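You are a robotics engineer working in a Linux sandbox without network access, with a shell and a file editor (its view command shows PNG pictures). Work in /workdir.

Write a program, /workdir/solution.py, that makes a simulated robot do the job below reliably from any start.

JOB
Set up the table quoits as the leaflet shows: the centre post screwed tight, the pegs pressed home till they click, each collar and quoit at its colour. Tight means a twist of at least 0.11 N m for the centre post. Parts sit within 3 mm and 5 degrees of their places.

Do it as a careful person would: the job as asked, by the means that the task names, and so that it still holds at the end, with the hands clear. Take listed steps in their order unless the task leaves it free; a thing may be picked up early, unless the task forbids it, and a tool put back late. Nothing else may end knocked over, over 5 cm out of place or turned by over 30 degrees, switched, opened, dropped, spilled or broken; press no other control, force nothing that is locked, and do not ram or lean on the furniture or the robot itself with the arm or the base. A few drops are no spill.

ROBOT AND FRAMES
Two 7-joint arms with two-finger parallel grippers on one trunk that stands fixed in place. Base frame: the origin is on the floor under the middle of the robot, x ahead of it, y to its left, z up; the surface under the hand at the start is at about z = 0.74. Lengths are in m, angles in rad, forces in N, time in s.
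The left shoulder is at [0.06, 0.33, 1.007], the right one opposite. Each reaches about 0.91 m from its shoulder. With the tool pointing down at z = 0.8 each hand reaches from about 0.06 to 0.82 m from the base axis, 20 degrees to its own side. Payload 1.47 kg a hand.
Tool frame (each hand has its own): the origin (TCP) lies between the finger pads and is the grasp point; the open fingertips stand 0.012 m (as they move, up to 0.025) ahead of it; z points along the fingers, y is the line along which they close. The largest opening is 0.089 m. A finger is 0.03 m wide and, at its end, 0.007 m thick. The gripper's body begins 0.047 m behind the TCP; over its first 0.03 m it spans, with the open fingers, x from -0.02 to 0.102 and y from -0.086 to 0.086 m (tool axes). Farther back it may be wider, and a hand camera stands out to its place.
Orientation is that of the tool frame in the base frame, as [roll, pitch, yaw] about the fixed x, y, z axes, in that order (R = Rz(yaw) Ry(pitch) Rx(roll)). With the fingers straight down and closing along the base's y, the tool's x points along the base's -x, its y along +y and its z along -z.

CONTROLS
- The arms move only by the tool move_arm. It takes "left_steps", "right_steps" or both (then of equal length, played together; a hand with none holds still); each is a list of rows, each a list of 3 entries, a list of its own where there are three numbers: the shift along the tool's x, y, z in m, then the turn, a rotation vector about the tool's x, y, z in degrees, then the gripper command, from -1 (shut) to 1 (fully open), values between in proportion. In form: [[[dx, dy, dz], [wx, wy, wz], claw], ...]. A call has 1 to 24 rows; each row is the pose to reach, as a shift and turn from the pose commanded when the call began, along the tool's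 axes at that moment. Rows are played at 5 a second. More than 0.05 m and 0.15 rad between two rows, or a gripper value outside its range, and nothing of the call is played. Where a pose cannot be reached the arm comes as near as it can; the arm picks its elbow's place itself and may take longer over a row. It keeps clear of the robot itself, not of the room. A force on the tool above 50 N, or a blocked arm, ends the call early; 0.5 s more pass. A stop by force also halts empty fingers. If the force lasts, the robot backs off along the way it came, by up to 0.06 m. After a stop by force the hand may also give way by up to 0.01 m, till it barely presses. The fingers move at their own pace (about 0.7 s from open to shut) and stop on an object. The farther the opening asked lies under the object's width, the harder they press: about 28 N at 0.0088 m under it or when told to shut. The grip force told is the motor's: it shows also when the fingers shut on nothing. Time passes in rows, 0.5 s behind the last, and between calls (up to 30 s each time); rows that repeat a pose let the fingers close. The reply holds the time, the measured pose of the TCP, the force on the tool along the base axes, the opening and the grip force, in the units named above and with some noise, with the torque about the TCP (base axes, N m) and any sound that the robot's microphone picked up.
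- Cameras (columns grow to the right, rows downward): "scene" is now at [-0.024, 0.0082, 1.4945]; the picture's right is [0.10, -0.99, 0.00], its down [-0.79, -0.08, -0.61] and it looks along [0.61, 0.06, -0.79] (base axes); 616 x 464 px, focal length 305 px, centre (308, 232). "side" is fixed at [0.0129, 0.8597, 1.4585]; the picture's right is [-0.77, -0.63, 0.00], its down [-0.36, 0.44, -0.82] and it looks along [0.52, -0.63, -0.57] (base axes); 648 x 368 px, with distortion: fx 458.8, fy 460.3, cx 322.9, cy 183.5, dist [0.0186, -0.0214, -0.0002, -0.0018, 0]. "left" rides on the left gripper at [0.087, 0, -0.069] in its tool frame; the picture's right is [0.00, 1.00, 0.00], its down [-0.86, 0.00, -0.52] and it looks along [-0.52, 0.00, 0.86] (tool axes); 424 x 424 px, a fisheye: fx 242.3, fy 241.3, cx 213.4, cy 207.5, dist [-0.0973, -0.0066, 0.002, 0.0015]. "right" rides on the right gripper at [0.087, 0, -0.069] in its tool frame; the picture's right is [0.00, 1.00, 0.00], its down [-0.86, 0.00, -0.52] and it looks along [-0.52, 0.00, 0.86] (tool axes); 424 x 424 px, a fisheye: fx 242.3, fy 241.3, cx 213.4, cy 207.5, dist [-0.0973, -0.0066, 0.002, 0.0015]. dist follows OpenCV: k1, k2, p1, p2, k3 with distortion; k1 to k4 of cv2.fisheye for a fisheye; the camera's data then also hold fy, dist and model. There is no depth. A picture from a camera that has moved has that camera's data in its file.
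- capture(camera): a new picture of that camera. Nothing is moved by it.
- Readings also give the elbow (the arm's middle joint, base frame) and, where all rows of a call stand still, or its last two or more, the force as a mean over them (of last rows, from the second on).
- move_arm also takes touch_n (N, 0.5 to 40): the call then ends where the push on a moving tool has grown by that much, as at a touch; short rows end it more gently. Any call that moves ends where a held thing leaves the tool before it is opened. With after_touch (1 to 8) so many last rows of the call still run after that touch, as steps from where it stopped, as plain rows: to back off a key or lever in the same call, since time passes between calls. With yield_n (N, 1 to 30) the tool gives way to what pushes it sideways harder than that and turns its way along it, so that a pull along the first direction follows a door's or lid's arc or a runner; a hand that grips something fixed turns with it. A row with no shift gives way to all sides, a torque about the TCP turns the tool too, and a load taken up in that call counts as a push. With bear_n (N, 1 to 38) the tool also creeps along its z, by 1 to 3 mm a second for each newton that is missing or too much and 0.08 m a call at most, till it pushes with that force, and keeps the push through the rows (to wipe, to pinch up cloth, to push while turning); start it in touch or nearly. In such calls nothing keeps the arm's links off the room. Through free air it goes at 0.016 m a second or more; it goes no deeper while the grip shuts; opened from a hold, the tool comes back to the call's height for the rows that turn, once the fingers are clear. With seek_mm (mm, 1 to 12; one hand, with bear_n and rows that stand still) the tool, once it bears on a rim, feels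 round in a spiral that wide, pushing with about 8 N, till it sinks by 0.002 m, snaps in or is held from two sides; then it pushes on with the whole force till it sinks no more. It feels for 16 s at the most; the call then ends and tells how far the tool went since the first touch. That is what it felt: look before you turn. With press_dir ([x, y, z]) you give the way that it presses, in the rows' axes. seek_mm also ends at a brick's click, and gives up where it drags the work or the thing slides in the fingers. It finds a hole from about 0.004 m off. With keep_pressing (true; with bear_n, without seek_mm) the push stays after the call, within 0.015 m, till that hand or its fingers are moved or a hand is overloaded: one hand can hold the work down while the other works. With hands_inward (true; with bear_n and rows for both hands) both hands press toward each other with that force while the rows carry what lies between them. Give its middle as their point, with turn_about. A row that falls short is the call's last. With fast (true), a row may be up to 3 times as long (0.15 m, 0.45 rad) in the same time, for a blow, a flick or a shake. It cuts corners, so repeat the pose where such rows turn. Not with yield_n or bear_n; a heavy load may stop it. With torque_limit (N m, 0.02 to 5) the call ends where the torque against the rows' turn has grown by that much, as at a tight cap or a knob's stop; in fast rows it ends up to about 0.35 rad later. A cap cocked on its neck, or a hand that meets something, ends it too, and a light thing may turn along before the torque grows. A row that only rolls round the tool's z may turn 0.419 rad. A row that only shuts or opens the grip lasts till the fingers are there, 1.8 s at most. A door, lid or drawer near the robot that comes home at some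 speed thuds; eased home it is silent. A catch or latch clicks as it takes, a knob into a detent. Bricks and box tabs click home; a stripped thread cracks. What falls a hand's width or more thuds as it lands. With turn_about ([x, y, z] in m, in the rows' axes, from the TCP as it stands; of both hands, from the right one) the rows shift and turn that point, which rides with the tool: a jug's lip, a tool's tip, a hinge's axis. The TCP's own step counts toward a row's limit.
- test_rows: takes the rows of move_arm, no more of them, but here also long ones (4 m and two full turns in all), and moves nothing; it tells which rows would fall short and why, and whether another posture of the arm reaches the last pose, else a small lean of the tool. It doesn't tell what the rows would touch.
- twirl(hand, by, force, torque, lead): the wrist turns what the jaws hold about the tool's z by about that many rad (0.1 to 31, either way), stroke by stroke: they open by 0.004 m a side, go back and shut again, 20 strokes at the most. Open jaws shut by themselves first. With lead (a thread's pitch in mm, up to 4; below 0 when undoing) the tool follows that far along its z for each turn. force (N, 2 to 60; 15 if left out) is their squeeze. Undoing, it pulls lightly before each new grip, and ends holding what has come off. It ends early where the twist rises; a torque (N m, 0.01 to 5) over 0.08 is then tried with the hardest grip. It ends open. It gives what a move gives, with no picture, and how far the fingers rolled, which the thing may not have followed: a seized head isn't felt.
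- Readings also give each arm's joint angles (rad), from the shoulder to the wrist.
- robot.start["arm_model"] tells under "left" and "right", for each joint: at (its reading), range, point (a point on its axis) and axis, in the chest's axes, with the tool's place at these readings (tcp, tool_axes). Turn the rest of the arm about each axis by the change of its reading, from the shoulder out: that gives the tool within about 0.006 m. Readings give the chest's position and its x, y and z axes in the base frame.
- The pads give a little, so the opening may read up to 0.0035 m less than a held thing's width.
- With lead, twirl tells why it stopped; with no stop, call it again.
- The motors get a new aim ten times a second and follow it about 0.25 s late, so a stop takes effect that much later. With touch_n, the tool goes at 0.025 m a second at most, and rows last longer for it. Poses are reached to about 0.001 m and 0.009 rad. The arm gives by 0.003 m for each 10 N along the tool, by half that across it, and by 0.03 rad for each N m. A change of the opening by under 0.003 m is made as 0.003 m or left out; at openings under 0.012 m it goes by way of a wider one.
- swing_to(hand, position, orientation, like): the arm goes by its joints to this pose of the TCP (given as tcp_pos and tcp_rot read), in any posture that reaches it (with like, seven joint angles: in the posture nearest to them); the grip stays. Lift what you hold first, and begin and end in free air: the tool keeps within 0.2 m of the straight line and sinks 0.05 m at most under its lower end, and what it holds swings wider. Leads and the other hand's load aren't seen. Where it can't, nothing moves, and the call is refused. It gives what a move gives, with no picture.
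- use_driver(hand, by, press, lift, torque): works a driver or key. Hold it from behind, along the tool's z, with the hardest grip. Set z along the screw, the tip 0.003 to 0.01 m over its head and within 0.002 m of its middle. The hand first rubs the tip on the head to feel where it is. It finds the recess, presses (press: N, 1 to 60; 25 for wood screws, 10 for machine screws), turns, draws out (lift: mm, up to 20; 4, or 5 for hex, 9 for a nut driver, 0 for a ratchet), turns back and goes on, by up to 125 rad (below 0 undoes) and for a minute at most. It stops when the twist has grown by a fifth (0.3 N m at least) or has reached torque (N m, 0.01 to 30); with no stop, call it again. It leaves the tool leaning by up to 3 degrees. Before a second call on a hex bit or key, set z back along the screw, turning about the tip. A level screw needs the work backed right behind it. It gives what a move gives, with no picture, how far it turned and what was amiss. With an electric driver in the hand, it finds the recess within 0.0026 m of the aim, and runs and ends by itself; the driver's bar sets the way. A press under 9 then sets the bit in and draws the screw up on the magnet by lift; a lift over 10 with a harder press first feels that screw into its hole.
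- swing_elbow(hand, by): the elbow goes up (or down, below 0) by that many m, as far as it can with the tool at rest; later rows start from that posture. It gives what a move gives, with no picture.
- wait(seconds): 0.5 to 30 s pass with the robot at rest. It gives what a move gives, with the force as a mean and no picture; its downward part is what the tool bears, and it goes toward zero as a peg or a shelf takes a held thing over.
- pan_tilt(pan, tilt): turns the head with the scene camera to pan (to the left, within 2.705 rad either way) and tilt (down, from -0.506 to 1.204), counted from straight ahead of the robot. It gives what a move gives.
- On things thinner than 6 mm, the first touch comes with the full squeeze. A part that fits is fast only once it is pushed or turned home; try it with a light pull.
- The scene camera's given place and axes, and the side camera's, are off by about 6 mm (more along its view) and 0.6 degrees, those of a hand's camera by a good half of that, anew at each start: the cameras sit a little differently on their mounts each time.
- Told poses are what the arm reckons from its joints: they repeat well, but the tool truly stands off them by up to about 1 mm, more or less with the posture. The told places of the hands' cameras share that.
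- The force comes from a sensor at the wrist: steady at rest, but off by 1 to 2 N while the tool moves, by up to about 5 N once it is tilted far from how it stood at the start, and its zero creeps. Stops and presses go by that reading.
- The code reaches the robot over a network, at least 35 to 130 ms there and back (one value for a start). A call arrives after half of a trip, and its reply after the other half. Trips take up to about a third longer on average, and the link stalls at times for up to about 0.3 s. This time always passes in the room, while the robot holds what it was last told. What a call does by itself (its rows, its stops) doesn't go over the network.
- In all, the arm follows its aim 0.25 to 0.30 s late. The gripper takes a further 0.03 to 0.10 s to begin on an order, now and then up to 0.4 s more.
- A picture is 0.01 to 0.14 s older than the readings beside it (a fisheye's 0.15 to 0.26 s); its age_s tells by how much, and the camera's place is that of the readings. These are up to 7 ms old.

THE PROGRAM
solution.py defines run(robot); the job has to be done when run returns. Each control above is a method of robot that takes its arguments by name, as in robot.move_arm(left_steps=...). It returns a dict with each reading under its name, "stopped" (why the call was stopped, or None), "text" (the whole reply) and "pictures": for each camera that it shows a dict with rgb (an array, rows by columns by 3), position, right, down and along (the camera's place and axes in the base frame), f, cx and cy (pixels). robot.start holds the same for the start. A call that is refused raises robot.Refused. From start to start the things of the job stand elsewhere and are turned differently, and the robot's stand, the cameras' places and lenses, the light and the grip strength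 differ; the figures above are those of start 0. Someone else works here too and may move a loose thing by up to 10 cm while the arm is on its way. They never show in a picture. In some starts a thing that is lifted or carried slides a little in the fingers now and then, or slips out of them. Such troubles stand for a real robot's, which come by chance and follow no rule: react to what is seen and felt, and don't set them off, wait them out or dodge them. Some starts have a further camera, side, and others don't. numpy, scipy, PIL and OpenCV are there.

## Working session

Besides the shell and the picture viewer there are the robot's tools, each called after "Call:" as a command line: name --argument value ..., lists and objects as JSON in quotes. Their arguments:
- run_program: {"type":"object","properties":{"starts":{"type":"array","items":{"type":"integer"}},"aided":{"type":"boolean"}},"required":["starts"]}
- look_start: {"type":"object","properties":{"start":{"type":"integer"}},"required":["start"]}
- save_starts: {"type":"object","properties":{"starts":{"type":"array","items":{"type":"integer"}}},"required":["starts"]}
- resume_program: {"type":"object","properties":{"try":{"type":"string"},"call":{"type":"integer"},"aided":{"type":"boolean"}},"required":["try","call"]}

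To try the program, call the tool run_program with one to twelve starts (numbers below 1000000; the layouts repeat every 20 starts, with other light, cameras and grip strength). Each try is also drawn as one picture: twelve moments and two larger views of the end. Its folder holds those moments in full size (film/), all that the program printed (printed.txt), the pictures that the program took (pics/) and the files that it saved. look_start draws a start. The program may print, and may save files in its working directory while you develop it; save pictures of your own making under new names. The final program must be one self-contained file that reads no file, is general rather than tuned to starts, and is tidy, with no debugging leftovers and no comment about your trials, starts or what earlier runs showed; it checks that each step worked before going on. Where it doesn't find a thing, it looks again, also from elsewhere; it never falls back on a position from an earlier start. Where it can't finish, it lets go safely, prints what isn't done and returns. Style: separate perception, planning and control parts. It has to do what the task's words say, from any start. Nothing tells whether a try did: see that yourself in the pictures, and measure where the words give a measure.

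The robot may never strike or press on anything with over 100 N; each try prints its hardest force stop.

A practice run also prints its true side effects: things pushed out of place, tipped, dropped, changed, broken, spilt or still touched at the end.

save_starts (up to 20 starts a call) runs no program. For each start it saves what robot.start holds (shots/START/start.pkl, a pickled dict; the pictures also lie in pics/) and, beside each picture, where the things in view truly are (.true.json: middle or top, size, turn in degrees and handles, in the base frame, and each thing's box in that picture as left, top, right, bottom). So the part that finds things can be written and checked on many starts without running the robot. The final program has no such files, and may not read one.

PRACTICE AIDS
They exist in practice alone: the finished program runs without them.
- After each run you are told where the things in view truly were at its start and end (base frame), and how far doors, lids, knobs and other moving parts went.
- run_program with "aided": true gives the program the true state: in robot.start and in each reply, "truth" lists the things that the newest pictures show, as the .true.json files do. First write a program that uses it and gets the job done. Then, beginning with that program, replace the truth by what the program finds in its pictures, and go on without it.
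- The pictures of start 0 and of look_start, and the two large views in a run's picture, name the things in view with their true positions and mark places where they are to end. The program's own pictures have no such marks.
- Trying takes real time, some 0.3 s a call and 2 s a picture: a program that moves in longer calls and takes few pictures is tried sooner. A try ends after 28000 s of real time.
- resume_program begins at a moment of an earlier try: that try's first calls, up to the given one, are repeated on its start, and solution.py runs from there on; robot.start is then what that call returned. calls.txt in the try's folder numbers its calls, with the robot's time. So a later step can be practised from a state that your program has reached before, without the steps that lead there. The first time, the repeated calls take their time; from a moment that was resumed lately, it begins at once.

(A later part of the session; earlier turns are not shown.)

```bash
cd /workdir && cat src/40_plan.py src/50_control.py
```

```text
# ----------------------------------------------------------------------------
# Planning: reach, clearance, grips and routes
# ----------------------------------------------------------------------------

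FINGERS_DOWN = np.diag([1.0, -1.0, -1.0, 1.0])
HEADINGS = np.radians(np.arange(0, 360, 10))
TILTS = np.radians([0, 8, 14, 20, 27, 34])


def hand_pose(position, heading, tilt=0.0):
    """Fingers down with the camera toward the heading, and the fingertips tilted that way too."""
    return frame(position, heading * UP) @ frame(turn=(0, -tilt, 0)) @ FINGERS_DOWN


def bearing(hand, position):
    offset = position - SHOULDER[hand]
    return np.arctan2(offset[1], offset[0])


def coordinates(pose, near):
    """A hand's pose as position, heading (the one next to near) and tilt vector."""
    tilt = turn_between(-UP, pose[:3, 2])
    return np.r_[pose[:3, 3], near + wrap(yaw_of(frame(turn=-tilt) @ pose) - near), tilt[:2]]


def from_coordinates(values):
    return frame(values[:3], (*values[4:], 0)) @ hand_pose((0, 0, 0), values[3])


def strain(hand, pose):
    """How awkward a pose is for an arm; infinite where it is out of reach."""
    axis = pose[:3, 2]
    flange = pose[:3, 3] - 0.247 * axis - SHOULDER[hand]
    outward = unit(flange - axis * (flange @ axis))
    stretch = np.linalg.norm(flange - 0.076 * outward)
    twist = np.arccos(np.clip(outward @ pose[:3, 0], -1, 1))
    if stretch > 0.644 or twist > 2.6 or pose[0, 3] < 0.25:
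        return np.inf
    return 1.5 * ramp(stretch, 0.61, 0.644) ** 2 + 0.05 * twist ** 2 + ramp(twist, 2.0, 2.6)


def clearance(pose, opening, spheres):
    """The least gap between the hand and the spheres, up to 0.05 m."""
    local = (spheres[:, :3] - pose[:3, 3]) @ pose[:3, :3]
    gap = 0.05
    for low, high in hand_boxes(opening):
        outside = np.maximum(np.maximum(low - local, local - high), 0)
        gap = min(gap, (np.sqrt((outside ** 2).sum(1)) - spheres[:, 3]).min(initial=gap))
    return gap


def around(spheres, position, radius):
    return spheres[np.linalg.norm(spheres[:, :2] - position[:2], axis=1) < radius]


def crowding(gap, wanted):
    return np.inf if gap < 0.0012 else 3 * ramp(gap, wanted, 0) ** 2


def floor_gap(scene, pose, width, opening):
    """How far the fingertips stay above the table or tray while they close."""
    tips = np.vstack([grid((-0.016, 0, 0.016), np.outer((-1, 1), (gap / 2, gap / 2 + 0.008)).ravel(), [fingertip(gap)])
                      for gap in (width, opening)])
    points = apply(pose, tips)
    return (points[:, 2] - scene.floor(points)).min()


def hand_on(shape, heading, tilt, setback=0.0):
    """The hand's pose in the frame of a part that it grips."""
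    turned = hand_pose((0, 0, 0), heading, tilt)
    if isinstance(shape, Stick):
        return frame((0, 0, shape.height / 2 - 0.021)) @ turned @ frame((0, 0, -0.006))
    # A flat part is taken as low as the lowest corner of the pads allows.
    depth = shape.height / 2 - 0.001
    behind = min(0.015, max(depth * np.tan(np.pi / 4 - tilt), 0.0012 / np.tan(tilt + 1e-6))) + setback
    corner = (-behind * np.cos(heading), -behind * np.sin(heading), -depth)
    return frame(corner) @ turned @ frame((0.015, 0, -fingertip(shape.width)))


class Grasp:
    def __init__(self, hand, on_part, opening, cost, skewed=False):
        self.hand, self.on_part, self.opening, self.cost, self.skewed = hand, on_part, opening, cost, skewed


def grasps(scene, part, hand, tilt, skew=0.0):
    """The ways of a hand to take a part at that tilt, the best first.

    With skew the pads lean against the part's sides: good enough to fetch it nearer.
    """
    shape = part.shape
    spheres = around(scene.spheres(part), part.pose[:3, 3], 0.3)
    if isinstance(shape, Bar):
        ways = itertools.product((0, np.pi), (0.041, 0.05, 0.06))
    else:
        ways = itertools.product(HEADINGS, [0.0])
    found = []
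    for heading, setback in ways:
        pose = part.pose @ hand_on(shape, heading, tilt, setback)
        grip_point = frame((0, 0, fingertip(shape.width) - 0.008))
        pose = pose @ grip_point @ frame(turn=(skew, 0, 0)) @ inverse(grip_point)
        cost = max(strain(hand, pose), strain(hand, shifted(pose, 0.05 * UP))) + 20 * setback + 8 * abs(skew)
        if not np.isfinite(cost):
            continue
        for play in (0.012, 0.007):
            opening = shape.width + play
            rise = max(0.0, 0.0008 - floor_gap(scene, pose, shape.width, opening))
            raised = shifted(pose, rise * UP)
            gap = min(clearance(shifted(raised, up * UP), opening, spheres) for up in (0, 0.03))
            total = cost + crowding(gap, 0.012) + 4 * rise / 0.003 + 60 * (0.012 - play)
            if np.isfinite(total) and rise < shape.height / 2 - 0.002:
                found.append(Grasp(hand, inverse(part.pose) @ raised, opening, total, skew != 0))
    return sorted(found, key=lambda grasp: grasp.cost)


class Placing:
    """How a held part goes to its target: turned by spin about its axis, and let go drop above it."""

    def __init__(self, spin, drop, cost):
        self.spin, self.drop, self.cost = spin, drop, cost


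def placing(scene, part, hand, on_part, target, spins=None):
    """The best way to bring a part that is held so to a target pose; None if there is none."""
    shape = part.shape
    spheres = around(scene.spheres(part), target[:3, 3], 0.3)
    threaded = isinstance(shape, (Collar, Quoit))
    if spins is None:
        spins = [0.0] if isinstance(shape, Bar) else HEADINGS
    best = None
    for spin in spins:
        pose = target @ frame(turn=spin * UP) @ on_part
        cost = max(strain(hand, pose), strain(hand, shifted(pose, (0.1 if threaded else 0.04) * UP)))
        if not np.isfinite(cost) or (best and cost > best.cost):
            continue
        # A tall stick meets the palm before the ring is down, and the ring slides the rest.
        for drop in np.arange(0, 0.027, 0.002) if threaded else [0.0]:
            low = shifted(pose, drop * UP)
            gap = clearance(low, shape.width + 0.01, spheres[spheres[:, 2] > DECK] if threaded else spheres)
            if gap > 0.0025:
                gap = min(gap, clearance(shifted(low, 0.03 * UP), shape.width + 0.01, spheres))
                leaflet = clearance(low, shape.width + 0.01, scene.leaflet)
                total = cost + crowding(gap, 0.008) + crowding(leaflet, 0.035) + 100 * drop
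                if np.isfinite(total) and (best is None or total < best.cost):
                    best = Placing(spin, drop, total)
                if gap > 0.004:
                    break
    return best


def transfer(scene, part, target, hands=HANDS, tilts=TILTS, skews=(0.0,), spins=None, avoid=()):
    """The best grasp from which a part can be brought to a target pose; None if there is none."""
    best, least = None, np.inf
    for tilt, hand, skew in itertools.product(tilts, hands, skews):
        if 3 * tilt > least:
            break
        options = grasps(scene, part, hand, tilt, skew)
        for grasp in options:
            grasp.cost += sum(2.0 for failed in avoid if np.allclose(failed[:3, :3], (part.pose @ grasp.on_part)[:3, :3], atol=0.3))
        for grasp in sorted(options, key=lambda grasp: grasp.cost)[:12 if isinstance(part.shape, Bar) else 1]:
            if grasp.cost + 3 * tilt < least:
                way = placing(scene, part, hand, grasp.on_part, target, spins)
                if way and grasp.cost + way.cost + 3 * tilt < least:
                    best, least = grasp, grasp.cost + way.cost + 3 * tilt
    return best


def resting_places(scene, part):
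    """Poses on the bare table, near the robot's middle, where a part can be put down and taken again."""
    long = isinstance(part.shape, Bar)
    footprint = grid(np.arange(-0.14, 0.141, 0.01), (-0.03, 0, 0.03)) if long else \
        np.vstack([circle(radius)[:, :2] for radius in (0.015, 0.03, 0.045)])
    footprint = np.column_stack([footprint, np.zeros(len(footprint))])
    spheres = scene.spheres(part)
    places = []
    for x, y, yaw in itertools.product(np.arange(0.4, 0.8, 0.015), np.arange(-0.3, 0.7, 0.015),
                                       np.radians([-90, -45, 0, 45, 90]) if long else [0.0]):
        pose = frame((x, y, TABLE + part.shape.height / 2), yaw * UP)
        points = apply(pose, footprint)
        if scene.is_bare(points):
            gap = np.linalg.norm(points[::3, None, :2] - around(spheres, pose[:3, 3], 0.25)[:, :2], axis=2).min(initial=0.04)
            if gap > 0.012:
                places.append((np.hypot(x - 0.5, y - scene.cross.pose[1, 3] / 2) - 3 * gap, pose))
    return [pose for _, pose in sorted(places, key=lambda entry: entry[0])]


def viewpoint(scene, hand, point, height, ways):
    """A free pose with the camera at that height looking at a point; ways are (heading, tilt), the best first."""
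    spheres = around(scene.spheres(), point, 0.45)
    for heading, tilt in ways:
        turned = hand_pose((0, 0, 0), bearing(hand, point) + heading, tilt)
        along = turned[:3, :3] @ CAMERA_ALONG
        pose = shifted(turned, point + along * (height - point[2]) / along[2] - turned[:3, :3] @ CAMERA_AT)
        if np.isfinite(strain(hand, pose)) and clearance(pose, FULL_OPENING, spheres) > 0.015:
            return pose
    return None


def route(hand, start, goal, opening, spheres, load=NO_SPHERES):
    """Waypoints, as coordinates, that lead up, across and down to the goal; load is in the tool frame."""
    goal = coordinates(goal, bearing(hand, goal[:3, 3]))

    def is_free(a, b):
        count = int(max(np.linalg.norm((b - a)[:3]) / 0.015, abs(b - a)[3:].max() / 0.12)) + 2
        for values in np.linspace(a, b, count):
            pose = from_coordinates(values)
            near = around(spheres, values, 0.25)
            if clearance(pose, opening, near) < 0.012:
                return False
            held = carried(pose, load[::1 + len(load) // 40])
            gaps = np.linalg.norm(held[:, None, :3] - near[:, :3], axis=2) - held[:, 3:] - near[:, 3]
            if gaps.min(initial=1) < 0.012 or held[:, 2].min(initial=1) < TRAY + 0.02:
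                return False
        return True

    def within_reach(values):
        values = values.copy()
        for _ in range(30):
            probe = from_coordinates(np.r_[values[:3], bearing(hand, values[:3]), values[4:]])
            if np.isfinite(strain(hand, probe)):
                break
            values[:2] -= 0.005 * unit(values[:2] - SHOULDER[hand][:2])
        return values

    lowest = max(start[2], goal[2], 0.8)
    for rise, back in ((0, 0), (0.02, 0), (0.04, 0), (0.06, 0), (0.09, 0), (0.06, 0.06), (0.12, 0), (0.12, 0.12), (0.2, 0.2)):
        up, over = (within_reach(np.r_[end[:2], lowest + rise, end[3:]]) for end in (start, goal))
        middle = [up + (0, 0, 0, 0, 0, 0), over] if not back else \
            [up, up - (back, 0, 0, 0, 0, 0), over - (back, 0, 0, 0, 0, 0), over]
        if all(is_free(a, b) for a, b in zip(middle, middle[1:])):
            return middle + [goal]
    raise Setback("no free way for the %s hand" % hand)


# ----------------------------------------------------------------------------
# Control: one arm with its hand and camera
# ----------------------------------------------------------------------------

class Link:
    """The robot, its latest readings, and how many clicks it has heard."""

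    def __init__(self, robot):
        self.robot = robot
        self.readings = robot.start
        self.clicks = 0

    def call(self, control, **arguments):
        try:
            reply = getattr(self.robot, control)(**arguments)
        except self.robot.Refused as refusal:
            raise Setback("%s was refused: %s" % (control, refusal))
        if "left_tcp_pos" in reply:
            self.readings = reply
        for line in reply["text"].splitlines():
            self.clicks += line.startswith("heard") and ("snap" in line or "click" in line)
        return reply


class Arm:
    def __init__(self, link, hand):
        self.link, self.hand = link, hand
        self.camera = Camera()
        self.aim = self.pose           # the commanded pose, which the robot does not tell
        self.asked = self.opening
        self.part = None
        self.on_part = None            # the hand's pose in the frame of the held part

    def reading(self, name):
        return np.array(self.link.readings["%s_%s" % (self.hand, name)])

    @property
    def pose(self):
        pose = frame(self.reading("tcp_pos"))
        pose[:3, :3] = Rotation.from_euler("xyz", self.reading("tcp_rot")).as_matrix()
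        return pose

    @property
    def opening(self):
        return float(self.reading("gripper_width"))

    @property
    def force(self):
        return self.reading("force")

    @property
    def coordinates(self):
        wrist = self.reading("joint angles")[6] * (1 if self.hand == "left" else -1)
        return coordinates(self.aim, bearing(self.hand, self.aim[:3, 3]) + wrist)

    @property
    def held_pose(self):
        return self.pose @ inverse(self.on_part)

    def _play(self, rows, **options):
        """Play rows of (shift, turn) in the tool's axes; gives why the call stopped, or None."""
        claw = float(np.clip(2 * self.asked / FULL_OPENING - 1, -1, 1))
        steps = [[[float(v) for v in shift], [float(v) for v in np.degrees(turn)], claw] for shift, turn in rows]
        stopped = self.link.call("move_arm", **{self.hand + "_steps": steps}, **options)["stopped"]
        self.aim = self.pose if stopped or "bear_n" in options else self.aim @ frame(*rows[-1])
        if self.part is not None:
            self.part.pose = self.held_pose
            if self.opening < self.part.shape.width - 0.008:
                lost, _ = self.part, self.forget_part()
                lost.pose = None
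                raise Setback("the %s left the fingers" % lost.name)
        return stopped

    def _rows(self, poses):
        steps = [inverse(self.aim) @ pose for pose in poses]
        return [(step[:3, 3], Rotation.from_matrix(step[:3, :3]).as_rotvec()) for step in steps]

    def forget_part(self):
        if self.part is not None:
            self.part.held, self.part.views = False, []
        self.part = self.on_part = None

    def follow(self, waypoints):
        """Go through free air by waypoints given as coordinates, and come to rest."""
        stride = 0.025 if self.part else 0.04
        poses, here = [], self.coordinates
        for there in waypoints:
            span = max(np.linalg.norm((there - here)[:3]) / stride, np.linalg.norm((there - here)[3:]) / 0.125)
            if span > 0.02 or there is waypoints[-1]:
                count = int(np.ceil(span)) + 1
                shares = np.interp(np.arange(1, count + 1), (0, 1, count - 1, count), (0, 0.5, count - 1.5, count - 1)) / (count - 1) \
                    if count > 2 else np.arange(1, count + 1) / count
                poses += [from_coordinates(here + share * (there - here)) for share in shares]
                here = there
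        poses += poses[-1:] * 2
        for first in range(0, len(poses), 24):
            stopped = self._play(self._rows(poses[first:first + 24]))
            if stopped:
                raise Setback("the %s arm was stopped: %s" % (self.hand, stopped))
        off = inverse(self.aim) @ self.pose
        turn = Rotation.from_matrix(off[:3, :3]).as_rotvec()
        if np.linalg.norm(off[:3, 3]) > 0.005 or np.linalg.norm(turn) > 0.04:
            self.aim = self.pose
            raise Setback("the %s arm fell short by %.3f m" % (self.hand, np.linalg.norm(off[:3, 3])))
        self.aim = self.aim @ frame(0.25 * off[:3, 3], 0.25 * turn)

    def move(self, pose):
        self.follow([coordinates(pose, self.coordinates[3])])

    def trim(self, pose, tolerance=0.0004):
        """Come as near to a pose close by as the joints' steps allow."""
        for _ in range(4):
            error = pose[:3, 3] - self.pose[:3, 3]
            turn = Rotation.from_matrix(pose[:3, :3] @ self.pose[:3, :3].T).magnitude()
            if np.linalg.norm(error[:2]) < tolerance and abs(error[2]) < 0.002 and turn < 0.01:
                return
            self.move(pose)

    def feel(self, pose, force):
        """Go slowly to a pose; True where something was touched on the way."""
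        here, there = self.coordinates, coordinates(pose, self.coordinates[3])
        count = int(np.clip(max(np.linalg.norm((there - here)[:3]) / 0.004, abs(there - here)[3:].max() / 0.05), 1, 21)) + 1
        poses = [from_coordinates(values) for values in np.linspace(here, there, count + 1)[1:]]
        return self._play(self._rows(poses + poses[-1:] * 2), touch_n=force) is not None

    def step(self, shift=(0, 0, 0), roll=0.0):
        """A small step of the commanded pose, also under load; the forces are read at rest after it."""
        self._play([(self.aim[:3, :3].T @ shift, (0, 0, roll))] * 3)

    def _downward(self):
        return [float(v) for v in self.aim[:3, :3].T @ -UP]

    def seek(self, radius_mm, force):
        """Bear down and feel round for a hole."""
        self._play([((0, 0, 0), (0, 0, 0))] * 5, bear_n=force, seek_mm=radius_mm, press_dir=self._downward())

    def roll(self, angle, **options):
        """Turn the tool about its own axis; True where the twist ended the turn."""
        count = int(np.ceil(abs(angle) / (0.2 if "torque_limit" in options else 0.4)))
        return self._play([((0, 0, 0), (0, 0, angle * i / count)) for i in range(1, count + 1)], **options) is not None

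    def set_opening(self, opening):
        self.asked = min(opening, FULL_OPENING)
        self._play([((0, 0, 0), (0, 0, 0))])

    def unload(self):
        """Take a push back, so that the commanded pose is the measured one again."""
        for _ in range(8):
            if abs(self.force[2]) < 2.5:
                break
            self.step(np.clip(0.0004 * self.force[2], -0.006, 0.006) * UP)
        self.aim = self.pose

    def release(self, opening):
        self.forget_part()
        self.set_opening(opening)

    def look(self):
        picture = self.link.call("capture", camera=self.hand)["pictures"][self.hand]
        return View(picture, self.camera, self.pose, self.opening)
```

```bash
cd /workdir && cat dev.py mont.py tab.py; cat t1.py
```

```text
import pickle, json, glob, time, sys
import numpy as np, cv2
from PIL import Image
from lib import *
from mont import mont
np.set_printoptions(precision=4,suppress=True,linewidth=200)
def tool_of(r,h):
    T=frame(r[h+'_tcp_pos']); T[:3,:3]=Rotation.from_euler('xyz',r[h+'_tcp_rot']).as_matrix(); return T
def logviews(path,cams):
    return [View(p,cams[h],tool_of(r,h),r[h+'_gripper_width']) for h,r,p in pickle.load(open(path,'rb'))]
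def draw(view,items,scale=2,spheres=NO_SPHERES,crop=None):
    im=cv2.resize(np.clip(view.rgb*150,0,255).astype(np.uint8),None,fx=scale,fy=scale,interpolation=cv2.INTER_CUBIC)
    allp=[]
    for shape,pose in items:
        for g in shape.edges(apply(inverse(pose),view.pose[:3,3])):
            if not len(g[1]): continue
            X=apply(pose,g[1]); s=view.sees(X,spheres)
            for uv,k in zip(view.project(X),s):
                cv2.circle(im,tuple(int(round(v)) for v in (uv+.5)*scale-.5),1,(255,0,255) if k else (90,90,255),-1); allp.append(uv)
        e=Edges(view,shape,pose,2,spheres)
        for uv in e.targets: cv2.circle(im,tuple(int(round(v)) for v in (uv+.5)*scale-.5),1,(0,255,0),-1)
    if crop:
        c=(np.clip(np.mean(allp,0),crop,424-crop)*scale).astype(int); r=crop*scale; im=im[c[1]-r:c[1]+r,c[0]-r:c[0]+r]
    return im
def ps(T): return '%s yaw %.1f lean %.1f'%(T[:3,3],np.degrees(yaw_of(T)),np.degrees(lean_of(T)))
import sys
from PIL import Image, ImageDraw
def mont(files,out,cols=3,scale=1.0,crop=None):
    ims=[Image.open(f).convert('RGB') if isinstance(f,str) else Image.fromarray(f) for f in files]
    if crop: ims=[i.crop(crop) for i in ims]
    ims=[i.resize((int(i.width*scale),int(i.height*scale)),Image.LANCZOS) for i in ims]
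    w=max(i.width for i in ims);h=max(i.height for i in ims)
    W=Image.new('RGB',(w*min(cols,len(ims)),h*((len(ims)+cols-1)//cols)))
    for k,i in enumerate(ims):
        if isinstance(files[k],str): ImageDraw.Draw(i).text((2,2),files[k].split('/')[-1],fill=(255,255,0))
        W.paste(i,((k%cols)*w,(k//cols)*h))
    W.save(out)
if __name__=='__main__':
    mont(sys.argv[4:],sys.argv[1],int(sys.argv[2]),float(sys.argv[3]))
import json,glob,pickle,sys
for s in range(20):
    d=pickle.load(open(f'shots/{s}/start.pkl','rb'))
    print('== start',s,list(d['pictures'].keys()),'L',d['left_tcp_pos'],d['left_tcp_rot'],'R',d['right_tcp_pos'],d['right_tcp_rot'],d['head pan, tilt'],d['chest position'])
    seen={}
    for f in glob.glob(f'shots/{s}/pics/*.true.json'):
        for t in json.load(open(f))['things']:
            seen[(t['name'],tuple(t['centre']))]=t
    print('; '.join(f"{k[0].replace(' cross bar','').replace('collar','C').replace('quoit','Q')} {t['centre'][0]:.3f},{t['centre'][1]:.3f},{t['centre'][2]:.3f} y{t['yaw']:.0f}"+(f" T{t['tilt']}" if t['tilt'] else '') for k,t in sorted(seen.items(),key=lambda kv:kv[0][0].split()[-1]+kv[0][0])))
    if s==0: sizes={}
    for k,t in seen.items(): sizes.setdefault(k[0].split()[-1] if 'bar' not in k[0] else k[0],set()).add(tuple(t['size']))
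print(sizes)
from dev import *
cams={h:Camera() for h in HANDS}
V=logviews('runs/004_start0/log.pkl',cams)
g=frame((0.605,0.05,0.75),(0,0,-np.pi/2))
for h,vs in (('left',V[:8]),('right',V[14:22])):
    for sub in (vs[::2],vs[1::2],vs):
        t=time.time(); m,p,q=calibrate(sub,LOWER_BAR,g); print(h,m[:3,3]*1000,Rotation.from_matrix(m[:3,:3]).as_rotvec()*1000,ps(p),q,time.time()-t)
    cams[h].mount=m
    for v in vs:
        f=Fit(LOWER_BAR,g,[v],flat(0.01,0.05)); print('  ',ps(f.pose),'%.2f'%f.match,f.expected)
pickle.dump(cams,open('cams0.pkl','wb'))
W=logviews('runs/011_start0/log.pkl',cams); ims=[]
for i,sh,c in ((3,Quoit('yellow'),(0.592,-0.266,0.753)),(4,Quoit('white'),(0.557,-0.188,0.753)),(7,Collar('green'),(0.54,0.362,0.754)),(5,Collar('white'),(0.538,0.416,0.754)),(8,POST,(0.627,0.259,0.79)),(7,PEG,(0.6255,0.314,0.788))):
    f=Fit(sh,frame(np.array(c)+[0.003,-0.002,0]),[W[i]],flat(0.01,0,0.005,0.2) if not isinstance(sh,Stick) else flat(0.01,0,0.001,0.01)); print(c,ps(f.pose),'%.2f'%f.match,f.expected)
    ims.append(draw(W[i],[(sh,f.pose)],3,crop=70))
ims+=[draw(V[3],[(LOWER_BAR,g)],1),draw(V[11],[(LOWER_BAR,g)],1)]
mont(ims,'pics/m.png',4,1)
```

View /workdir/start0/pics/000_scene.png

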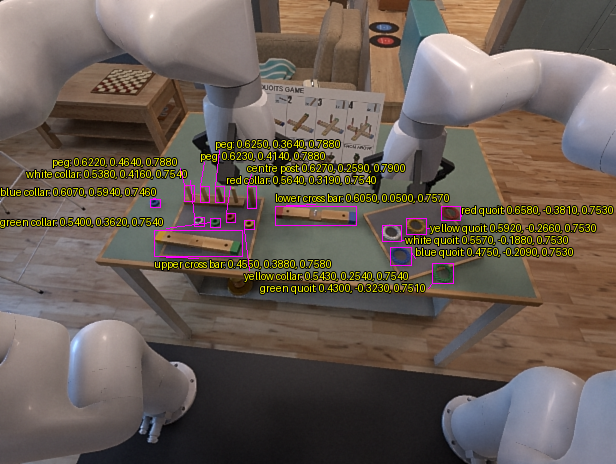

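```bash
cd /workdir && cat base.py solution.py; ls runs runs/011_start0; tail -30 runs/011_start0/calls.txt
```

```text
import numpy as np, cv2
from scipy.spatial.transform import Rotation as Rot
np.set_printoptions(precision=4,suppress=True,linewidth=200)
SH={'left':np.array([0.06,0.33,1.007]),'right':np.array([0.06,-0.33,1.007])}
def wrap(a): return (a+np.pi)%(2*np.pi)-np.pi
def att(h,tilt=0.0,toward=None):
    toward=h if toward is None else toward
    return np.array([h,tilt*np.sin(toward),-tilt*np.cos(toward)])
def mat(a):
    return (Rot.from_rotvec([a[1],a[2],0])*Rot.from_euler('z',a[0])).as_matrix()@np.diag([1.,-1,-1])
def unmat(R,near):
    z=R[:,2]; ax=np.cross([0,0,-1],z); s=np.linalg.norm(ax); v=ax/max(s,1e-9)*np.arctan2(s,-z[2])
    x=Rot.from_rotvec(-v).apply(R[:,0]); h=np.arctan2(x[1],x[0])
    return np.array([near+wrap(h-near),v[0],v[1]])
class Bot:
    def __init__(s,robot):
        s.r=robot; s.last=robot.start; s.claw={h:1. for h in SH}
        for h in SH:
            if s.last[h+'_gripper_force']>5: s.claw[h]=-1.
            else: s.claw[h]=min(1,s.last[h+'_gripper_width']/0.0888*2-1)
    def pose(s,h):
        return np.array(s.last[h+'_tcp_pos']),Rot.from_euler('xyz',s.last[h+'_tcp_rot']).as_matrix()
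    def att(s,h):
        p,R=s.pose(h); d=p-SH[h]; q=s.last[h+'_joint angles'][6]*(1 if h=='left' else -1)
        return unmat(R,np.arctan2(d[1],d[0])+q)
    def call(s,name,**k):
        r=getattr(s.r,name)(**k)
        if 'left_tcp_pos' in r: s.last=r
        return r
    def info(s,h,tag=''):
        r=s.last
        print(tag,h,'t',r['t'],'p',r[h+'_tcp_pos'],'a',s.att(h),'F',r[h+'_force'],'T',r[h+'_torque'],'w',r[h+'_gripper_width'],r[h+'_gripper_force'],
          [l[:230] for l in r['text'].split('\n') if not l.startswith(('t:','left_','right_','chest','head','left joints','right joints'))])
    def grip(s,h,w,n=1):
        s.claw[h]=float(np.clip(w/0.0888*2-1,-1,1))
        return s.call('move_arm',**{h+'_steps':[[[0,0,0],[0,0,0],s.claw[h]]]*n})
    def rel(s,h,d,n=1,hold=0,w=(0,0,0),**k):
        p0,R0=s.pose(h); d=R0.T@np.array(d,float); w=R0.T@np.array(w,float)
        rows=[[list(map(float,d*min(i,n)/n)),list(map(float,np.degrees(w)*min(i,n)/n)),s.claw[h]] for i in range(1,n+1+hold)]
        return s.call('move_arm',**{h+'_steps':rows},**k)
    def go(s,h,p,a=None,w=None,step=0.04,hold=0,quiet=True,**k):
        p=np.array(p,float)
        for _ in range(4):
            p0,R0=s.pose(h); a0=s.att(h)
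            if a is None: a=a0
            if w is not None: s.claw[h]=float(np.clip(w/0.0888*2-1,-1,1))
            n=max(1,int(np.ceil(max(np.linalg.norm(p-p0)/step,np.linalg.norm(a-a0)/0.14))))
            m=min(n,20)
            rows=[[list(map(float,R0.T@(p-p0)*i/n)),list(map(float,np.degrees(Rot.from_matrix(R0.T@mat(a0+(a-a0)*i/n)).as_rotvec()))),s.claw[h]] for i in range(1,m+1)]
            r=s.call('move_arm',**{h+'_steps':rows+[rows[-1]]*hold},**k)
            if r['stopped']: print('STOP',r['stopped']); break
            if n<=20: break
        p1,R1=s.pose(h)
        if not quiet or np.linalg.norm(p1-p)>0.003: print(h,'go',p,'err',(p1-p)*1000,np.round(Rot.from_matrix(R1@mat(a).T).as_rotvec(),3),'t',r['t'],r[h+'_joint angles'])
        return r
    def shot(s,c):
        r=s.call('capture',camera=c); return r['pictures'][c]
    def truth(s,name=None,cam='scene'):
        r=s.call('capture',camera=cam); t=r['truth']; t=t['things'] if isinstance(t,dict) else t
        return [x for x in t if name is None or name in x['name']]
def tip(w): return 0.0247-0.055+np.sqrt(0.055**2-(w/2-0.0095)**2)
def brief(ts): return [(t['name'],t['centre'],t['yaw'],t['tilt']) for t in ts]
import numpy as np, cv2
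from scipy.spatial.transform import Rotation as Rot
np.set_printoptions(precision=4,suppress=True,linewidth=200)
SH={'left':np.array([0.06,0.33,1.007]),'right':np.array([0.06,-0.33,1.007])}
def wrap(a): return (a+np.pi)%(2*np.pi)-np.pi
def att(h,tilt=0.0,toward=None):
    toward=h if toward is None else toward
    return np.array([h,tilt*np.sin(toward),-tilt*np.cos(toward)])
def mat(a):
    return (Rot.from_rotvec([a[1],a[2],0])*Rot.from_euler('z',a[0])).as_matrix()@np.diag([1.,-1,-1])
def unmat(R,near):
    z=R[:,2]; ax=np.cross([0,0,-1],z); s=np.linalg.norm(ax); v=ax/max(s,1e-9)*np.arctan2(s,-z[2])
    x=Rot.from_rotvec(-v).apply(R[:,0]); h=np.arctan2(x[1],x[0])
    return np.array([near+wrap(h-near),v[0],v[1]])
class Bot:
    def __init__(s,robot):
        s.r=robot; s.last=robot.start; s.claw={h:1. for h in SH}
        for h in SH:
            if s.last[h+'_gripper_force']>5: s.claw[h]=-1.
            else: s.claw[h]=min(1,s.last[h+'_gripper_width']/0.0888*2-1)
    def pose(s,h):
        return np.array(s.last[h+'_tcp_pos']),Rot.from_euler('xyz',s.last[h+'_tcp_rot']).as_matrix()
    def att(s,h):
        p,R=s.pose(h); d=p-SH[h]; q=s.last[h+'_joint angles'][6]*(1 if h=='left' else -1)
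        return unmat(R,np.arctan2(d[1],d[0])+q)
    def call(s,name,**k):
        r=getattr(s.r,name)(**k)
        if 'left_tcp_pos' in r: s.last=r
        return r
    def info(s,h,tag=''):
        r=s.last
        print(tag,h,'t',r['t'],'p',r[h+'_tcp_pos'],'a',s.att(h),'F',r[h+'_force'],'T',r[h+'_torque'],'w',r[h+'_gripper_width'],r[h+'_gripper_force'],
          [l[:230] for l in r['text'].split('\n') if not l.startswith(('t:','left_','right_','chest','head','left joints','right joints'))])
    def grip(s,h,w,n=1):
        s.claw[h]=float(np.clip(w/0.0888*2-1,-1,1))
        return s.call('move_arm',**{h+'_steps':[[[0,0,0],[0,0,0],s.claw[h]]]*n})
    def rel(s,h,d,n=1,hold=0,w=(0,0,0),**k):
        p0,R0=s.pose(h); d=R0.T@np.array(d,float); w=R0.T@np.array(w,float)
        rows=[[list(map(float,d*min(i,n)/n)),list(map(float,np.degrees(w)*min(i,n)/n)),s.claw[h]] for i in range(1,n+1+hold)]
        return s.call('move_arm',**{h+'_steps':rows},**k)
    def go(s,h,p,a=None,w=None,step=0.04,hold=0,quiet=True,**k):
        p=np.array(p,float)
        for _ in range(4):
            p0,R0=s.pose(h); a0=s.att(h)
            if a is None: a=a0
            if w is not None: s.claw[h]=float(np.clip(w/0.0888*2-1,-1,1))
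            n=max(1,int(np.ceil(max(np.linalg.norm(p-p0)/step,np.linalg.norm(a-a0)/0.14))))
            m=min(n,20)
            rows=[[list(map(float,R0.T@(p-p0)*i/n)),list(map(float,np.degrees(Rot.from_matrix(R0.T@mat(a0+(a-a0)*i/n)).as_rotvec()))),s.claw[h]] for i in range(1,m+1)]
            r=s.call('move_arm',**{h+'_steps':rows+[rows[-1]]*hold},**k)
            if r['stopped']: print('STOP',r['stopped']); break
            if n<=20: break
        p1,R1=s.pose(h)
        if not quiet or np.linalg.norm(p1-p)>0.003: print(h,'go',p,'err',(p1-p)*1000,np.round(Rot.from_matrix(R1@mat(a).T).as_rotvec(),3),'t',r['t'],r[h+'_joint angles'])
        return r
    def shot(s,c):
        r=s.call('capture',camera=c); return r['pictures'][c]
    def truth(s,name=None,cam='scene'):
        r=s.call('capture',camera=cam); t=r['truth']; t=t['things'] if isinstance(t,dict) else t
        return [x for x in t if name is None or name in x['name']]
def tip(w): return 0.0247-0.055+np.sqrt(0.055**2-(w/2-0.0095)**2)
def brief(ts): return [(t['name'],t['centre'],t['yaw'],t['tilt']) for t in ts]
def run(robot):
    import pickle
    b=Bot(robot); log=[]
    def shot(h):
        p=b.shot(h); log.append((h,{k:v for k,v in b.last.items() if k!='pictures'},p))
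    b.go('left',[0.5,0.15,0.98],att(0),w=0.05)
    a=att(-np.pi/2-0.0,1.03,np.pi/2); R=mat(a)
    b.go('right',[0.5,-0.2,1.05],att(-np.pi/2))
    b.go('right',np.array([0.5,-0.16,1.04])-R@[0.087,0,-0.069],a,hold=1); shot('right')
    b.go('left',[0.5,0.15,0.98],att(np.pi/2),w=0.05,hold=1); shot('right')
    b.grip('left',0.02); shot('right')
    b.go('right',[0.5,-0.3,1.0],att(0))
    def view(h,C,hd,t,d):
        a=att(hd,t); R=mat(a); b.go(h,np.array(C)-d*R@[-0.52,0,0.86]-R@[0.087,0,-0.069],a,hold=1,w=0.0888); shot(h)
    view('right',[0.592,-0.266,0.753],0,0.54,0.15); view('right',[0.592,-0.266,0.753],0,0,0.15)
    view('left',[0.54,0.362,0.754],0,0.54,0.21); view('left',[0.54,0.39,0.754],np.pi/2,0.3,0.2)
    view('left',[0.626,0.29,0.80],0,0,0.16)
    a=att(np.pi*0.95,0.25,0); b.go('left',[0.61,0.29,0.87],a,hold=1); shot('left')
    b.go('left',[0.6,0.3,0.9],att(0)); 
    for t in (0,0.3,0.6):
      for z in (0.78,0.88):
        b.go('left',[0.6,0.3,0.9],att(0,t)); p0,R0=b.pose('left')
        lo,hi=0.7,1.0
        for _ in range(7):
            x=(lo+hi)/2
            r=robot.test_rows(left_steps=[[list(map(float,R0.T@(np.array([x,0.33,z])-p0))),[0,0,0],1]])
            if _==0 and t==0 and z==0.78: print({k:v for k,v in r.items() if k!='pictures'})
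            if 'short' in r['text'] and 'no row' not in r['text'].lower(): hi=x
            else: lo=x
        print(t,z,lo,r['text'][:150])
    pickle.dump(log,open('log.pkl','wb'))
runs:
002_start1
003_start0
004_start0
005_start0
006_start0
007_start0
008_start0
009_start0
010_start0
011_start0

runs/011_start0:
calls.txt
film
film.png
log.pkl
pics
printed.txt
solution.py
45 52.8 s test_rows
46 52.8 s test_rows
47 52.9 s test_rows
48 53.0 s test_rows
49 53.0 s test_rows
50 53.1 s test_rows
51 53.9 s move_arm
52 53.9 s test_rows
53 54.0 s test_rows
54 54.0 s test_rows
55 54.1 s test_rows
56 54.1 s test_rows
57 54.2 s test_rows
58 54.3 s test_rows
59 55.4 s move_arm
60 55.5 s test_rows
61 55.5 s test_rows
62 55.6 s test_rows
63 55.7 s test_rows
64 55.7 s test_rows
65 55.8 s test_rows
66 55.9 s test_rows
67 56.6 s move_arm
68 56.7 s test_rows
69 56.7 s test_rows
70 56.8 s test_rows
71 56.9 s test_rows
72 56.9 s test_rows
73 57.0 s test_rows
74 57.0 s test_rows
```

```bash
cd /workdir && python3 tab.py | grep -v '^==' | cut -c1-620 | head -21
```

```text
lower 0.605,0.050,0.757 y-90; upper 0.455,0.388,0.758 y-94; blue C 0.607,0.594,0.746 y-118; green C 0.540,0.362,0.754 y-88; red C 0.564,0.319,0.754 y-171; white C 0.538,0.416,0.754 y-88; yellow C 0.543,0.254,0.754 y-88; peg 0.622,0.464,0.788 y-88; peg 0.623,0.414,0.788 y-88; peg 0.625,0.364,0.788 y-88; centre post 0.627,0.259,0.790 y-88; blue Q 0.475,-0.209,0.753 y-51; green Q 0.430,-0.323,0.751 y-94 T12; red Q 0.658,-0.381,0.753 y-100; white Q 0.557,-0.188,0.753 y-66; yellow Q 0.592,-0.266,0.753 y-66
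lower 0.655,0.000,0.757 y-90; upper 0.737,0.463,0.756 y-92 T16; blue C 0.659,0.507,0.746 y-65; green C 0.604,0.318,0.754 y-90; red C 0.605,0.264,0.754 y-90; white C 0.627,0.372,0.754 y28; yellow C 0.582,0.208,0.754 y-113; peg 0.688,0.418,0.788 y-90; peg 0.689,0.368,0.788 y-90; peg 0.689,0.318,0.788 y-90; centre post 0.690,0.213,0.790 y-90; blue Q 0.493,-0.274,0.753 y-95; green Q 0.510,-0.364,0.753 y-139; red Q 0.729,-0.421,0.753 y-8; white Q 0.603,-0.254,0.753 y96; yellow Q 0.623,-0.363,0.753 y-82
lower 0.655,0.150,0.757 y-90; upper 0.512,0.483,0.758 y-100; blue C 0.571,0.684,0.746 y123; green C 0.595,0.468,0.754 y-100; red C 0.586,0.415,0.754 y-100; white C 0.605,0.521,0.754 y-100; yellow C 0.576,0.361,0.754 y-100; peg 0.697,0.551,0.788 y-100; peg 0.688,0.502,0.788 y-100; peg 0.679,0.453,0.788 y-100; centre post 0.660,0.349,0.790 y-100; blue Q 0.557,-0.085,0.753 y-29; green Q 0.531,-0.204,0.753 y-52; red Q 0.631,-0.277,0.753 y76; white Q 0.694,-0.067,0.753 y128; yellow Q 0.655,-0.186,0.753 y-22
lower 0.655,0.100,0.757 y-90; upper 0.530,0.407,0.758 y-88; blue C 0.601,0.592,0.746 y-9; green C 0.615,0.410,0.754 y-88; red C 0.586,0.361,0.754 y30; white C 0.641,0.460,0.754 y-121; yellow C 0.645,0.298,0.754 y-61; peg 0.697,0.512,0.788 y-88; peg 0.699,0.463,0.788 y-88; peg 0.700,0.413,0.788 y-88; centre post 0.704,0.308,0.790 y-88; blue Q 0.475,-0.174,0.753 y-74; green Q 0.535,-0.253,0.753 y-81; red Q 0.618,-0.367,0.753 y-52 T17; white Q 0.586,-0.145,0.753 y8; yellow Q 0.632,-0.228,0.753 y54
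lower 0.605,0.050,0.757 y-90; upper 0.437,0.391,0.756 y-105 T9; blue C 0.636,0.573,0.746 y79; green C 0.583,0.361,0.754 y-97; red C 0.577,0.307,0.754 y-97; white C 0.590,0.415,0.754 y-97; yellow C 0.571,0.254,0.754 y-97; peg 0.680,0.450,0.788 y-97; peg 0.674,0.401,0.788 y-97; peg 0.668,0.351,0.788 y-97; centre post 0.655,0.247,0.790 y-97; blue Q 0.515,-0.180,0.753 y-89; green Q 0.430,-0.205,0.751 y40 T11; red Q 0.587,-0.358,0.753 y-46; white Q 0.605,-0.179,0.753 y-89; yellow Q 0.606,-0.264,0.753 y-89
lower 0.655,0.100,0.757 y-90; upper 0.471,0.402,0.756 y-93 T15; blue C 0.592,0.542,0.754 y-73; green C 0.614,0.415,0.754 y-90; red C 0.651,0.360,0.754 y-126; white C 0.614,0.469,0.754 y-90; yellow C 0.637,0.286,0.754 y86; peg 0.699,0.514,0.788 y-90; peg 0.699,0.464,0.788 y-90; peg 0.699,0.414,0.788 y-90; centre post 0.699,0.309,0.790 y-90; blue Q 0.529,-0.139,0.753 y105; green Q 0.500,-0.248,0.753 y-40; red Q 0.671,-0.302,0.753 y-8; white Q 0.677,-0.132,0.753 y117; yellow Q 0.649,-0.217,0.753 y-92
lower 0.605,0.100,0.757 y-90; upper 0.475,0.415,0.758 y-90; blue C 0.506,0.595,0.746 y39; green C 0.560,0.415,0.754 y-90; red C 0.560,0.361,0.754 y-90; white C 0.560,0.469,0.754 y-90; yellow C 0.604,0.307,0.754 y150; peg 0.645,0.515,0.788 y-90; peg 0.645,0.465,0.788 y-90; peg 0.645,0.415,0.788 y-90; centre post 0.645,0.310,0.790 y-90; blue Q 0.495,-0.104,0.753 y24; green Q 0.404,-0.208,0.750 y-126 T11; red Q 0.640,-0.392,0.745 y91; white Q 0.589,-0.102,0.753 y37; yellow Q 0.603,-0.231,0.753 y3
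lower 0.605,0.050,0.757 y-90; upper 0.438,0.380,0.758 y-97; blue C 0.623,0.572,0.746 y-174; green C 0.573,0.371,0.754 y156; red C 0.601,0.312,0.754 y-20; white C 0.560,0.419,0.754 y-90; yellow C 0.603,0.247,0.754 y158; peg 0.645,0.465,0.788 y-90; peg 0.645,0.415,0.788 y-90; peg 0.645,0.365,0.788 y-90; centre post 0.645,0.260,0.790 y-90; blue Q 0.487,-0.273,0.753 y77; green Q 0.456,-0.359,0.753 y95; red Q 0.593,-0.389,0.753 y-160; white Q 0.619,-0.216,0.753 y-30; yellow Q 0.581,-0.294,0.753 y-93
lower 0.605,0.100,0.757 y-90; upper 0.437,0.508,0.758 y103; blue C 0.632,0.609,0.746 y-86; green C 0.542,0.415,0.754 y-95; red C 0.537,0.361,0.754 y-95; white C 0.546,0.469,0.754 y-95; yellow C 0.502,0.287,0.754 y-131; peg 0.635,0.507,0.788 y-95; peg 0.631,0.458,0.788 y-95; peg 0.627,0.408,0.788 y-95; centre post 0.618,0.303,0.790 y-95; blue Q 0.487,-0.121,0.753 y142; green Q 0.429,-0.248,0.753 y76; red Q 0.536,-0.326,0.753 y135; white Q 0.575,-0.104,0.753 y75; yellow Q 0.603,-0.205,0.753 y-86
lower 0.605,0.050,0.757 y-90; upper 0.580,0.581,0.750 y-2; blue C 0.501,0.459,0.754 y-144; green C 0.521,0.358,0.754 y-153; red C 0.602,0.336,0.754 y93; white C 0.585,0.404,0.754 y-17; yellow C 0.574,0.230,0.754 y46; peg 0.634,0.457,0.788 y-87; peg 0.637,0.408,0.788 y-87; peg 0.640,0.358,0.788 y-87; centre post 0.646,0.253,0.790 y-87; blue Q 0.492,-0.166,0.753 y-179; green Q 0.489,-0.256,0.753 y17; red Q 0.633,-0.412,0.751 y126 T12; white Q 0.622,-0.157,0.753 y-77; yellow Q 0.611,-0.303,0.753 y124
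lower 0.705,0.100,0.757 y-90; upper 0.824,0.433,0.750 y-90; blue C 0.749,0.638,0.746 y-44; green C 0.648,0.432,0.754 y-83; red C 0.655,0.378,0.754 y-83; white C 0.597,0.473,0.754 y-106; yellow C 0.662,0.325,0.754 y-83; peg 0.720,0.542,0.788 y-83; peg 0.726,0.492,0.788 y-83; peg 0.732,0.443,0.788 y-83; centre post 0.746,0.339,0.790 y-83; blue Q 0.589,-0.142,0.753 y-78; green Q 0.585,-0.252,0.753 y36; red Q 0.702,-0.371,0.753 y29; white Q 0.755,-0.170,0.753 y-38; yellow Q 0.699,-0.266,0.753 y-111
lower 0.655,0.100,0.757 y-90; upper 0.534,0.442,0.758 y115; blue C 0.733,0.609,0.746 y179; green C 0.632,0.407,0.754 y-89; red C 0.650,0.355,0.754 y80; white C 0.649,0.458,0.754 y-34; yellow C 0.675,0.286,0.754 y-104; peg 0.714,0.509,0.788 y-89; peg 0.715,0.459,0.788 y-89; peg 0.717,0.409,0.788 y-89; centre post 0.719,0.304,0.790 y-89; blue Q 0.453,-0.132,0.752 y103 T13; green Q 0.497,-0.283,0.753 y-173; red Q 0.643,-0.345,0.753 y-42; white Q 0.607,-0.151,0.753 y-79; yellow Q 0.649,-0.237,0.753 y-63
lower 0.605,0.150,0.757 y-90; upper 0.432,0.467,0.758 y103; blue C 0.577,0.660,0.746 y-61; green C 0.548,0.460,0.754 y-145; red C 0.560,0.411,0.754 y-90; white C 0.560,0.519,0.754 y-90; yellow C 0.560,0.357,0.754 y-90; peg 0.645,0.565,0.788 y-90; peg 0.645,0.515,0.788 y-90; peg 0.645,0.465,0.788 y-90; centre post 0.645,0.360,0.790 y-90; blue Q 0.460,-0.078,0.753 y46; green Q 0.476,-0.186,0.753 y-167; red Q 0.527,-0.384,0.745 y177; white Q 0.595,-0.066,0.753 y-96; yellow Q 0.602,-0.201,0.753 y-83
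lower 0.605,-0.050,0.757 y-90; upper 0.467,0.290,0.758 y98; blue C 0.608,0.485,0.746 y-36; green C 0.568,0.263,0.754 y-94; red C 0.605,0.212,0.754 y-74; white C 0.603,0.306,0.754 y82; yellow C 0.594,0.150,0.754 y-76; peg 0.660,0.357,0.788 y-94; peg 0.656,0.307,0.788 y-94; peg 0.652,0.257,0.788 y-94; centre post 0.644,0.152,0.790 y-94; blue Q 0.506,-0.250,0.753 y-175; green Q 0.480,-0.428,0.753 y-90; red Q 0.730,-0.437,0.745 y124; white Q 0.602,-0.284,0.753 y-94; yellow Q 0.578,-0.424,0.753 y162
lower 0.605,0.050,0.757 y-90; upper 0.800,0.492,0.750 y118; blue C 0.507,0.584,0.746 y-126; green C 0.582,0.366,0.754 y-98; red C 0.540,0.313,0.754 y-93; white C 0.545,0.421,0.754 y-93; yellow C 0.476,0.245,0.754 y158; peg 0.632,0.463,0.788 y-93; peg 0.630,0.413,0.788 y-93; peg 0.627,0.363,0.788 y-93; centre post 0.622,0.258,0.790 y-93; blue Q 0.474,-0.201,0.753 y157; green Q 0.431,-0.309,0.750 y-51 T9; red Q 0.651,-0.356,0.753 y-156; white Q 0.621,-0.164,0.753 y-120; yellow Q 0.559,-0.284,0.753 y79
lower 0.605,0.000,0.757 y-90; upper 0.475,0.315,0.758 y-90; blue C 0.578,0.457,0.752 y104 T27; green C 0.560,0.315,0.754 y-90; red C 0.590,0.258,0.754 y0; white C 0.600,0.370,0.754 y-136; yellow C 0.560,0.207,0.754 y-90; peg 0.645,0.415,0.788 y-90; peg 0.645,0.365,0.788 y-90; peg 0.645,0.315,0.788 y-90; centre post 0.645,0.210,0.790 y-90; blue Q 0.491,-0.270,0.753 y147; green Q 0.486,-0.369,0.753 y-46; red Q 0.618,-0.452,0.753 y-6; white Q 0.629,-0.254,0.753 y-101; yellow Q 0.613,-0.338,0.753 y-101
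lower 0.605,0.050,0.757 y-90; upper 0.463,0.395,0.758 y-96; blue C 0.594,0.478,0.754 y-76; green C 0.613,0.358,0.754 y170; red C 0.629,0.301,0.754 y-116; white C 0.540,0.384,0.754 y45; yellow C 0.645,0.239,0.754 y-167; peg 0.668,0.464,0.788 y-86; peg 0.672,0.415,0.788 y-86; peg 0.675,0.365,0.788 y-86; centre post 0.683,0.260,0.790 y-86; blue Q 0.434,-0.188,0.753 y110 T16; green Q 0.453,-0.337,0.753 y39; red Q 0.550,-0.478,0.745 y177; white Q 0.612,-0.199,0.753 y-58; yellow Q 0.586,-0.296,0.753 y-97
lower 0.655,0.100,0.757 y-90; upper 0.511,0.498,0.758 y74; blue C 0.699,0.599,0.746 y-142; green C 0.659,0.405,0.754 y9; red C 0.610,0.361,0.754 y-90; white C 0.610,0.469,0.754 y-90; yellow C 0.627,0.283,0.754 y-46; peg 0.695,0.515,0.788 y-90; peg 0.695,0.465,0.788 y-90; peg 0.695,0.415,0.788 y-90; centre post 0.695,0.310,0.790 y-90; blue Q 0.513,-0.153,0.753 y-82; green Q 0.473,-0.267,0.753 y13; red Q 0.575,-0.405,0.745 y-49; white Q 0.634,-0.107,0.753 y-139; yellow Q 0.614,-0.225,0.753 y-82
lower 0.605,0.000,0.757 y-90; upper 0.770,0.393,0.750 y-75; blue C 0.609,0.505,0.746 y17; green C 0.606,0.312,0.754 y-110; red C 0.560,0.261,0.754 y-90; white C 0.552,0.352,0.754 y-162; yellow C 0.584,0.195,0.754 y171; peg 0.645,0.415,0.788 y-90; peg 0.645,0.365,0.788 y-90; peg 0.645,0.315,0.788 y-90; centre post 0.645,0.210,0.790 y-90; blue Q 0.515,-0.203,0.753 y-14; green Q 0.491,-0.305,0.753 y-89; red Q 0.514,-0.506,0.745 y-133; white Q 0.621,-0.210,0.753 y-49; yellow Q 0.581,-0.294,0.753 y-89
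lower 0.655,0.100,0.757 y-90; upper 0.448,0.242,0.750 y93; blue C 0.620,0.655,0.746 y142; green C 0.636,0.409,0.754 y-86; red C 0.563,0.365,0.754 y-56; white C 0.610,0.469,0.754 y-90; yellow C 0.591,0.299,0.754 y3; peg 0.695,0.515,0.788 y-90; peg 0.695,0.465,0.788 y-90; peg 0.695,0.415,0.788 y-90; centre post 0.695,0.310,0.790 y-90; blue Q 0.488,-0.125,0.753 y-72; green Q 0.467,-0.257,0.753 y-70 T15; red Q 0.639,-0.381,0.752 y155 T15; white Q 0.588,-0.141,0.753 y56; yellow Q 0.656,-0.241,0.753 y-165
{'lower cross bar': {(0.256, 0.036, 0.034)}, 'upper cross bar': {(0.256, 0.036, 0.02)}, 'collar': {(0.029, 0.029, 0.013)}, 'quoit': {(0.059, 0.056, 0.011)}, 'post': {(0.018, 0.018, 0.084)}, 'peg': {(0.014, 0.014, 0.074)}}
```

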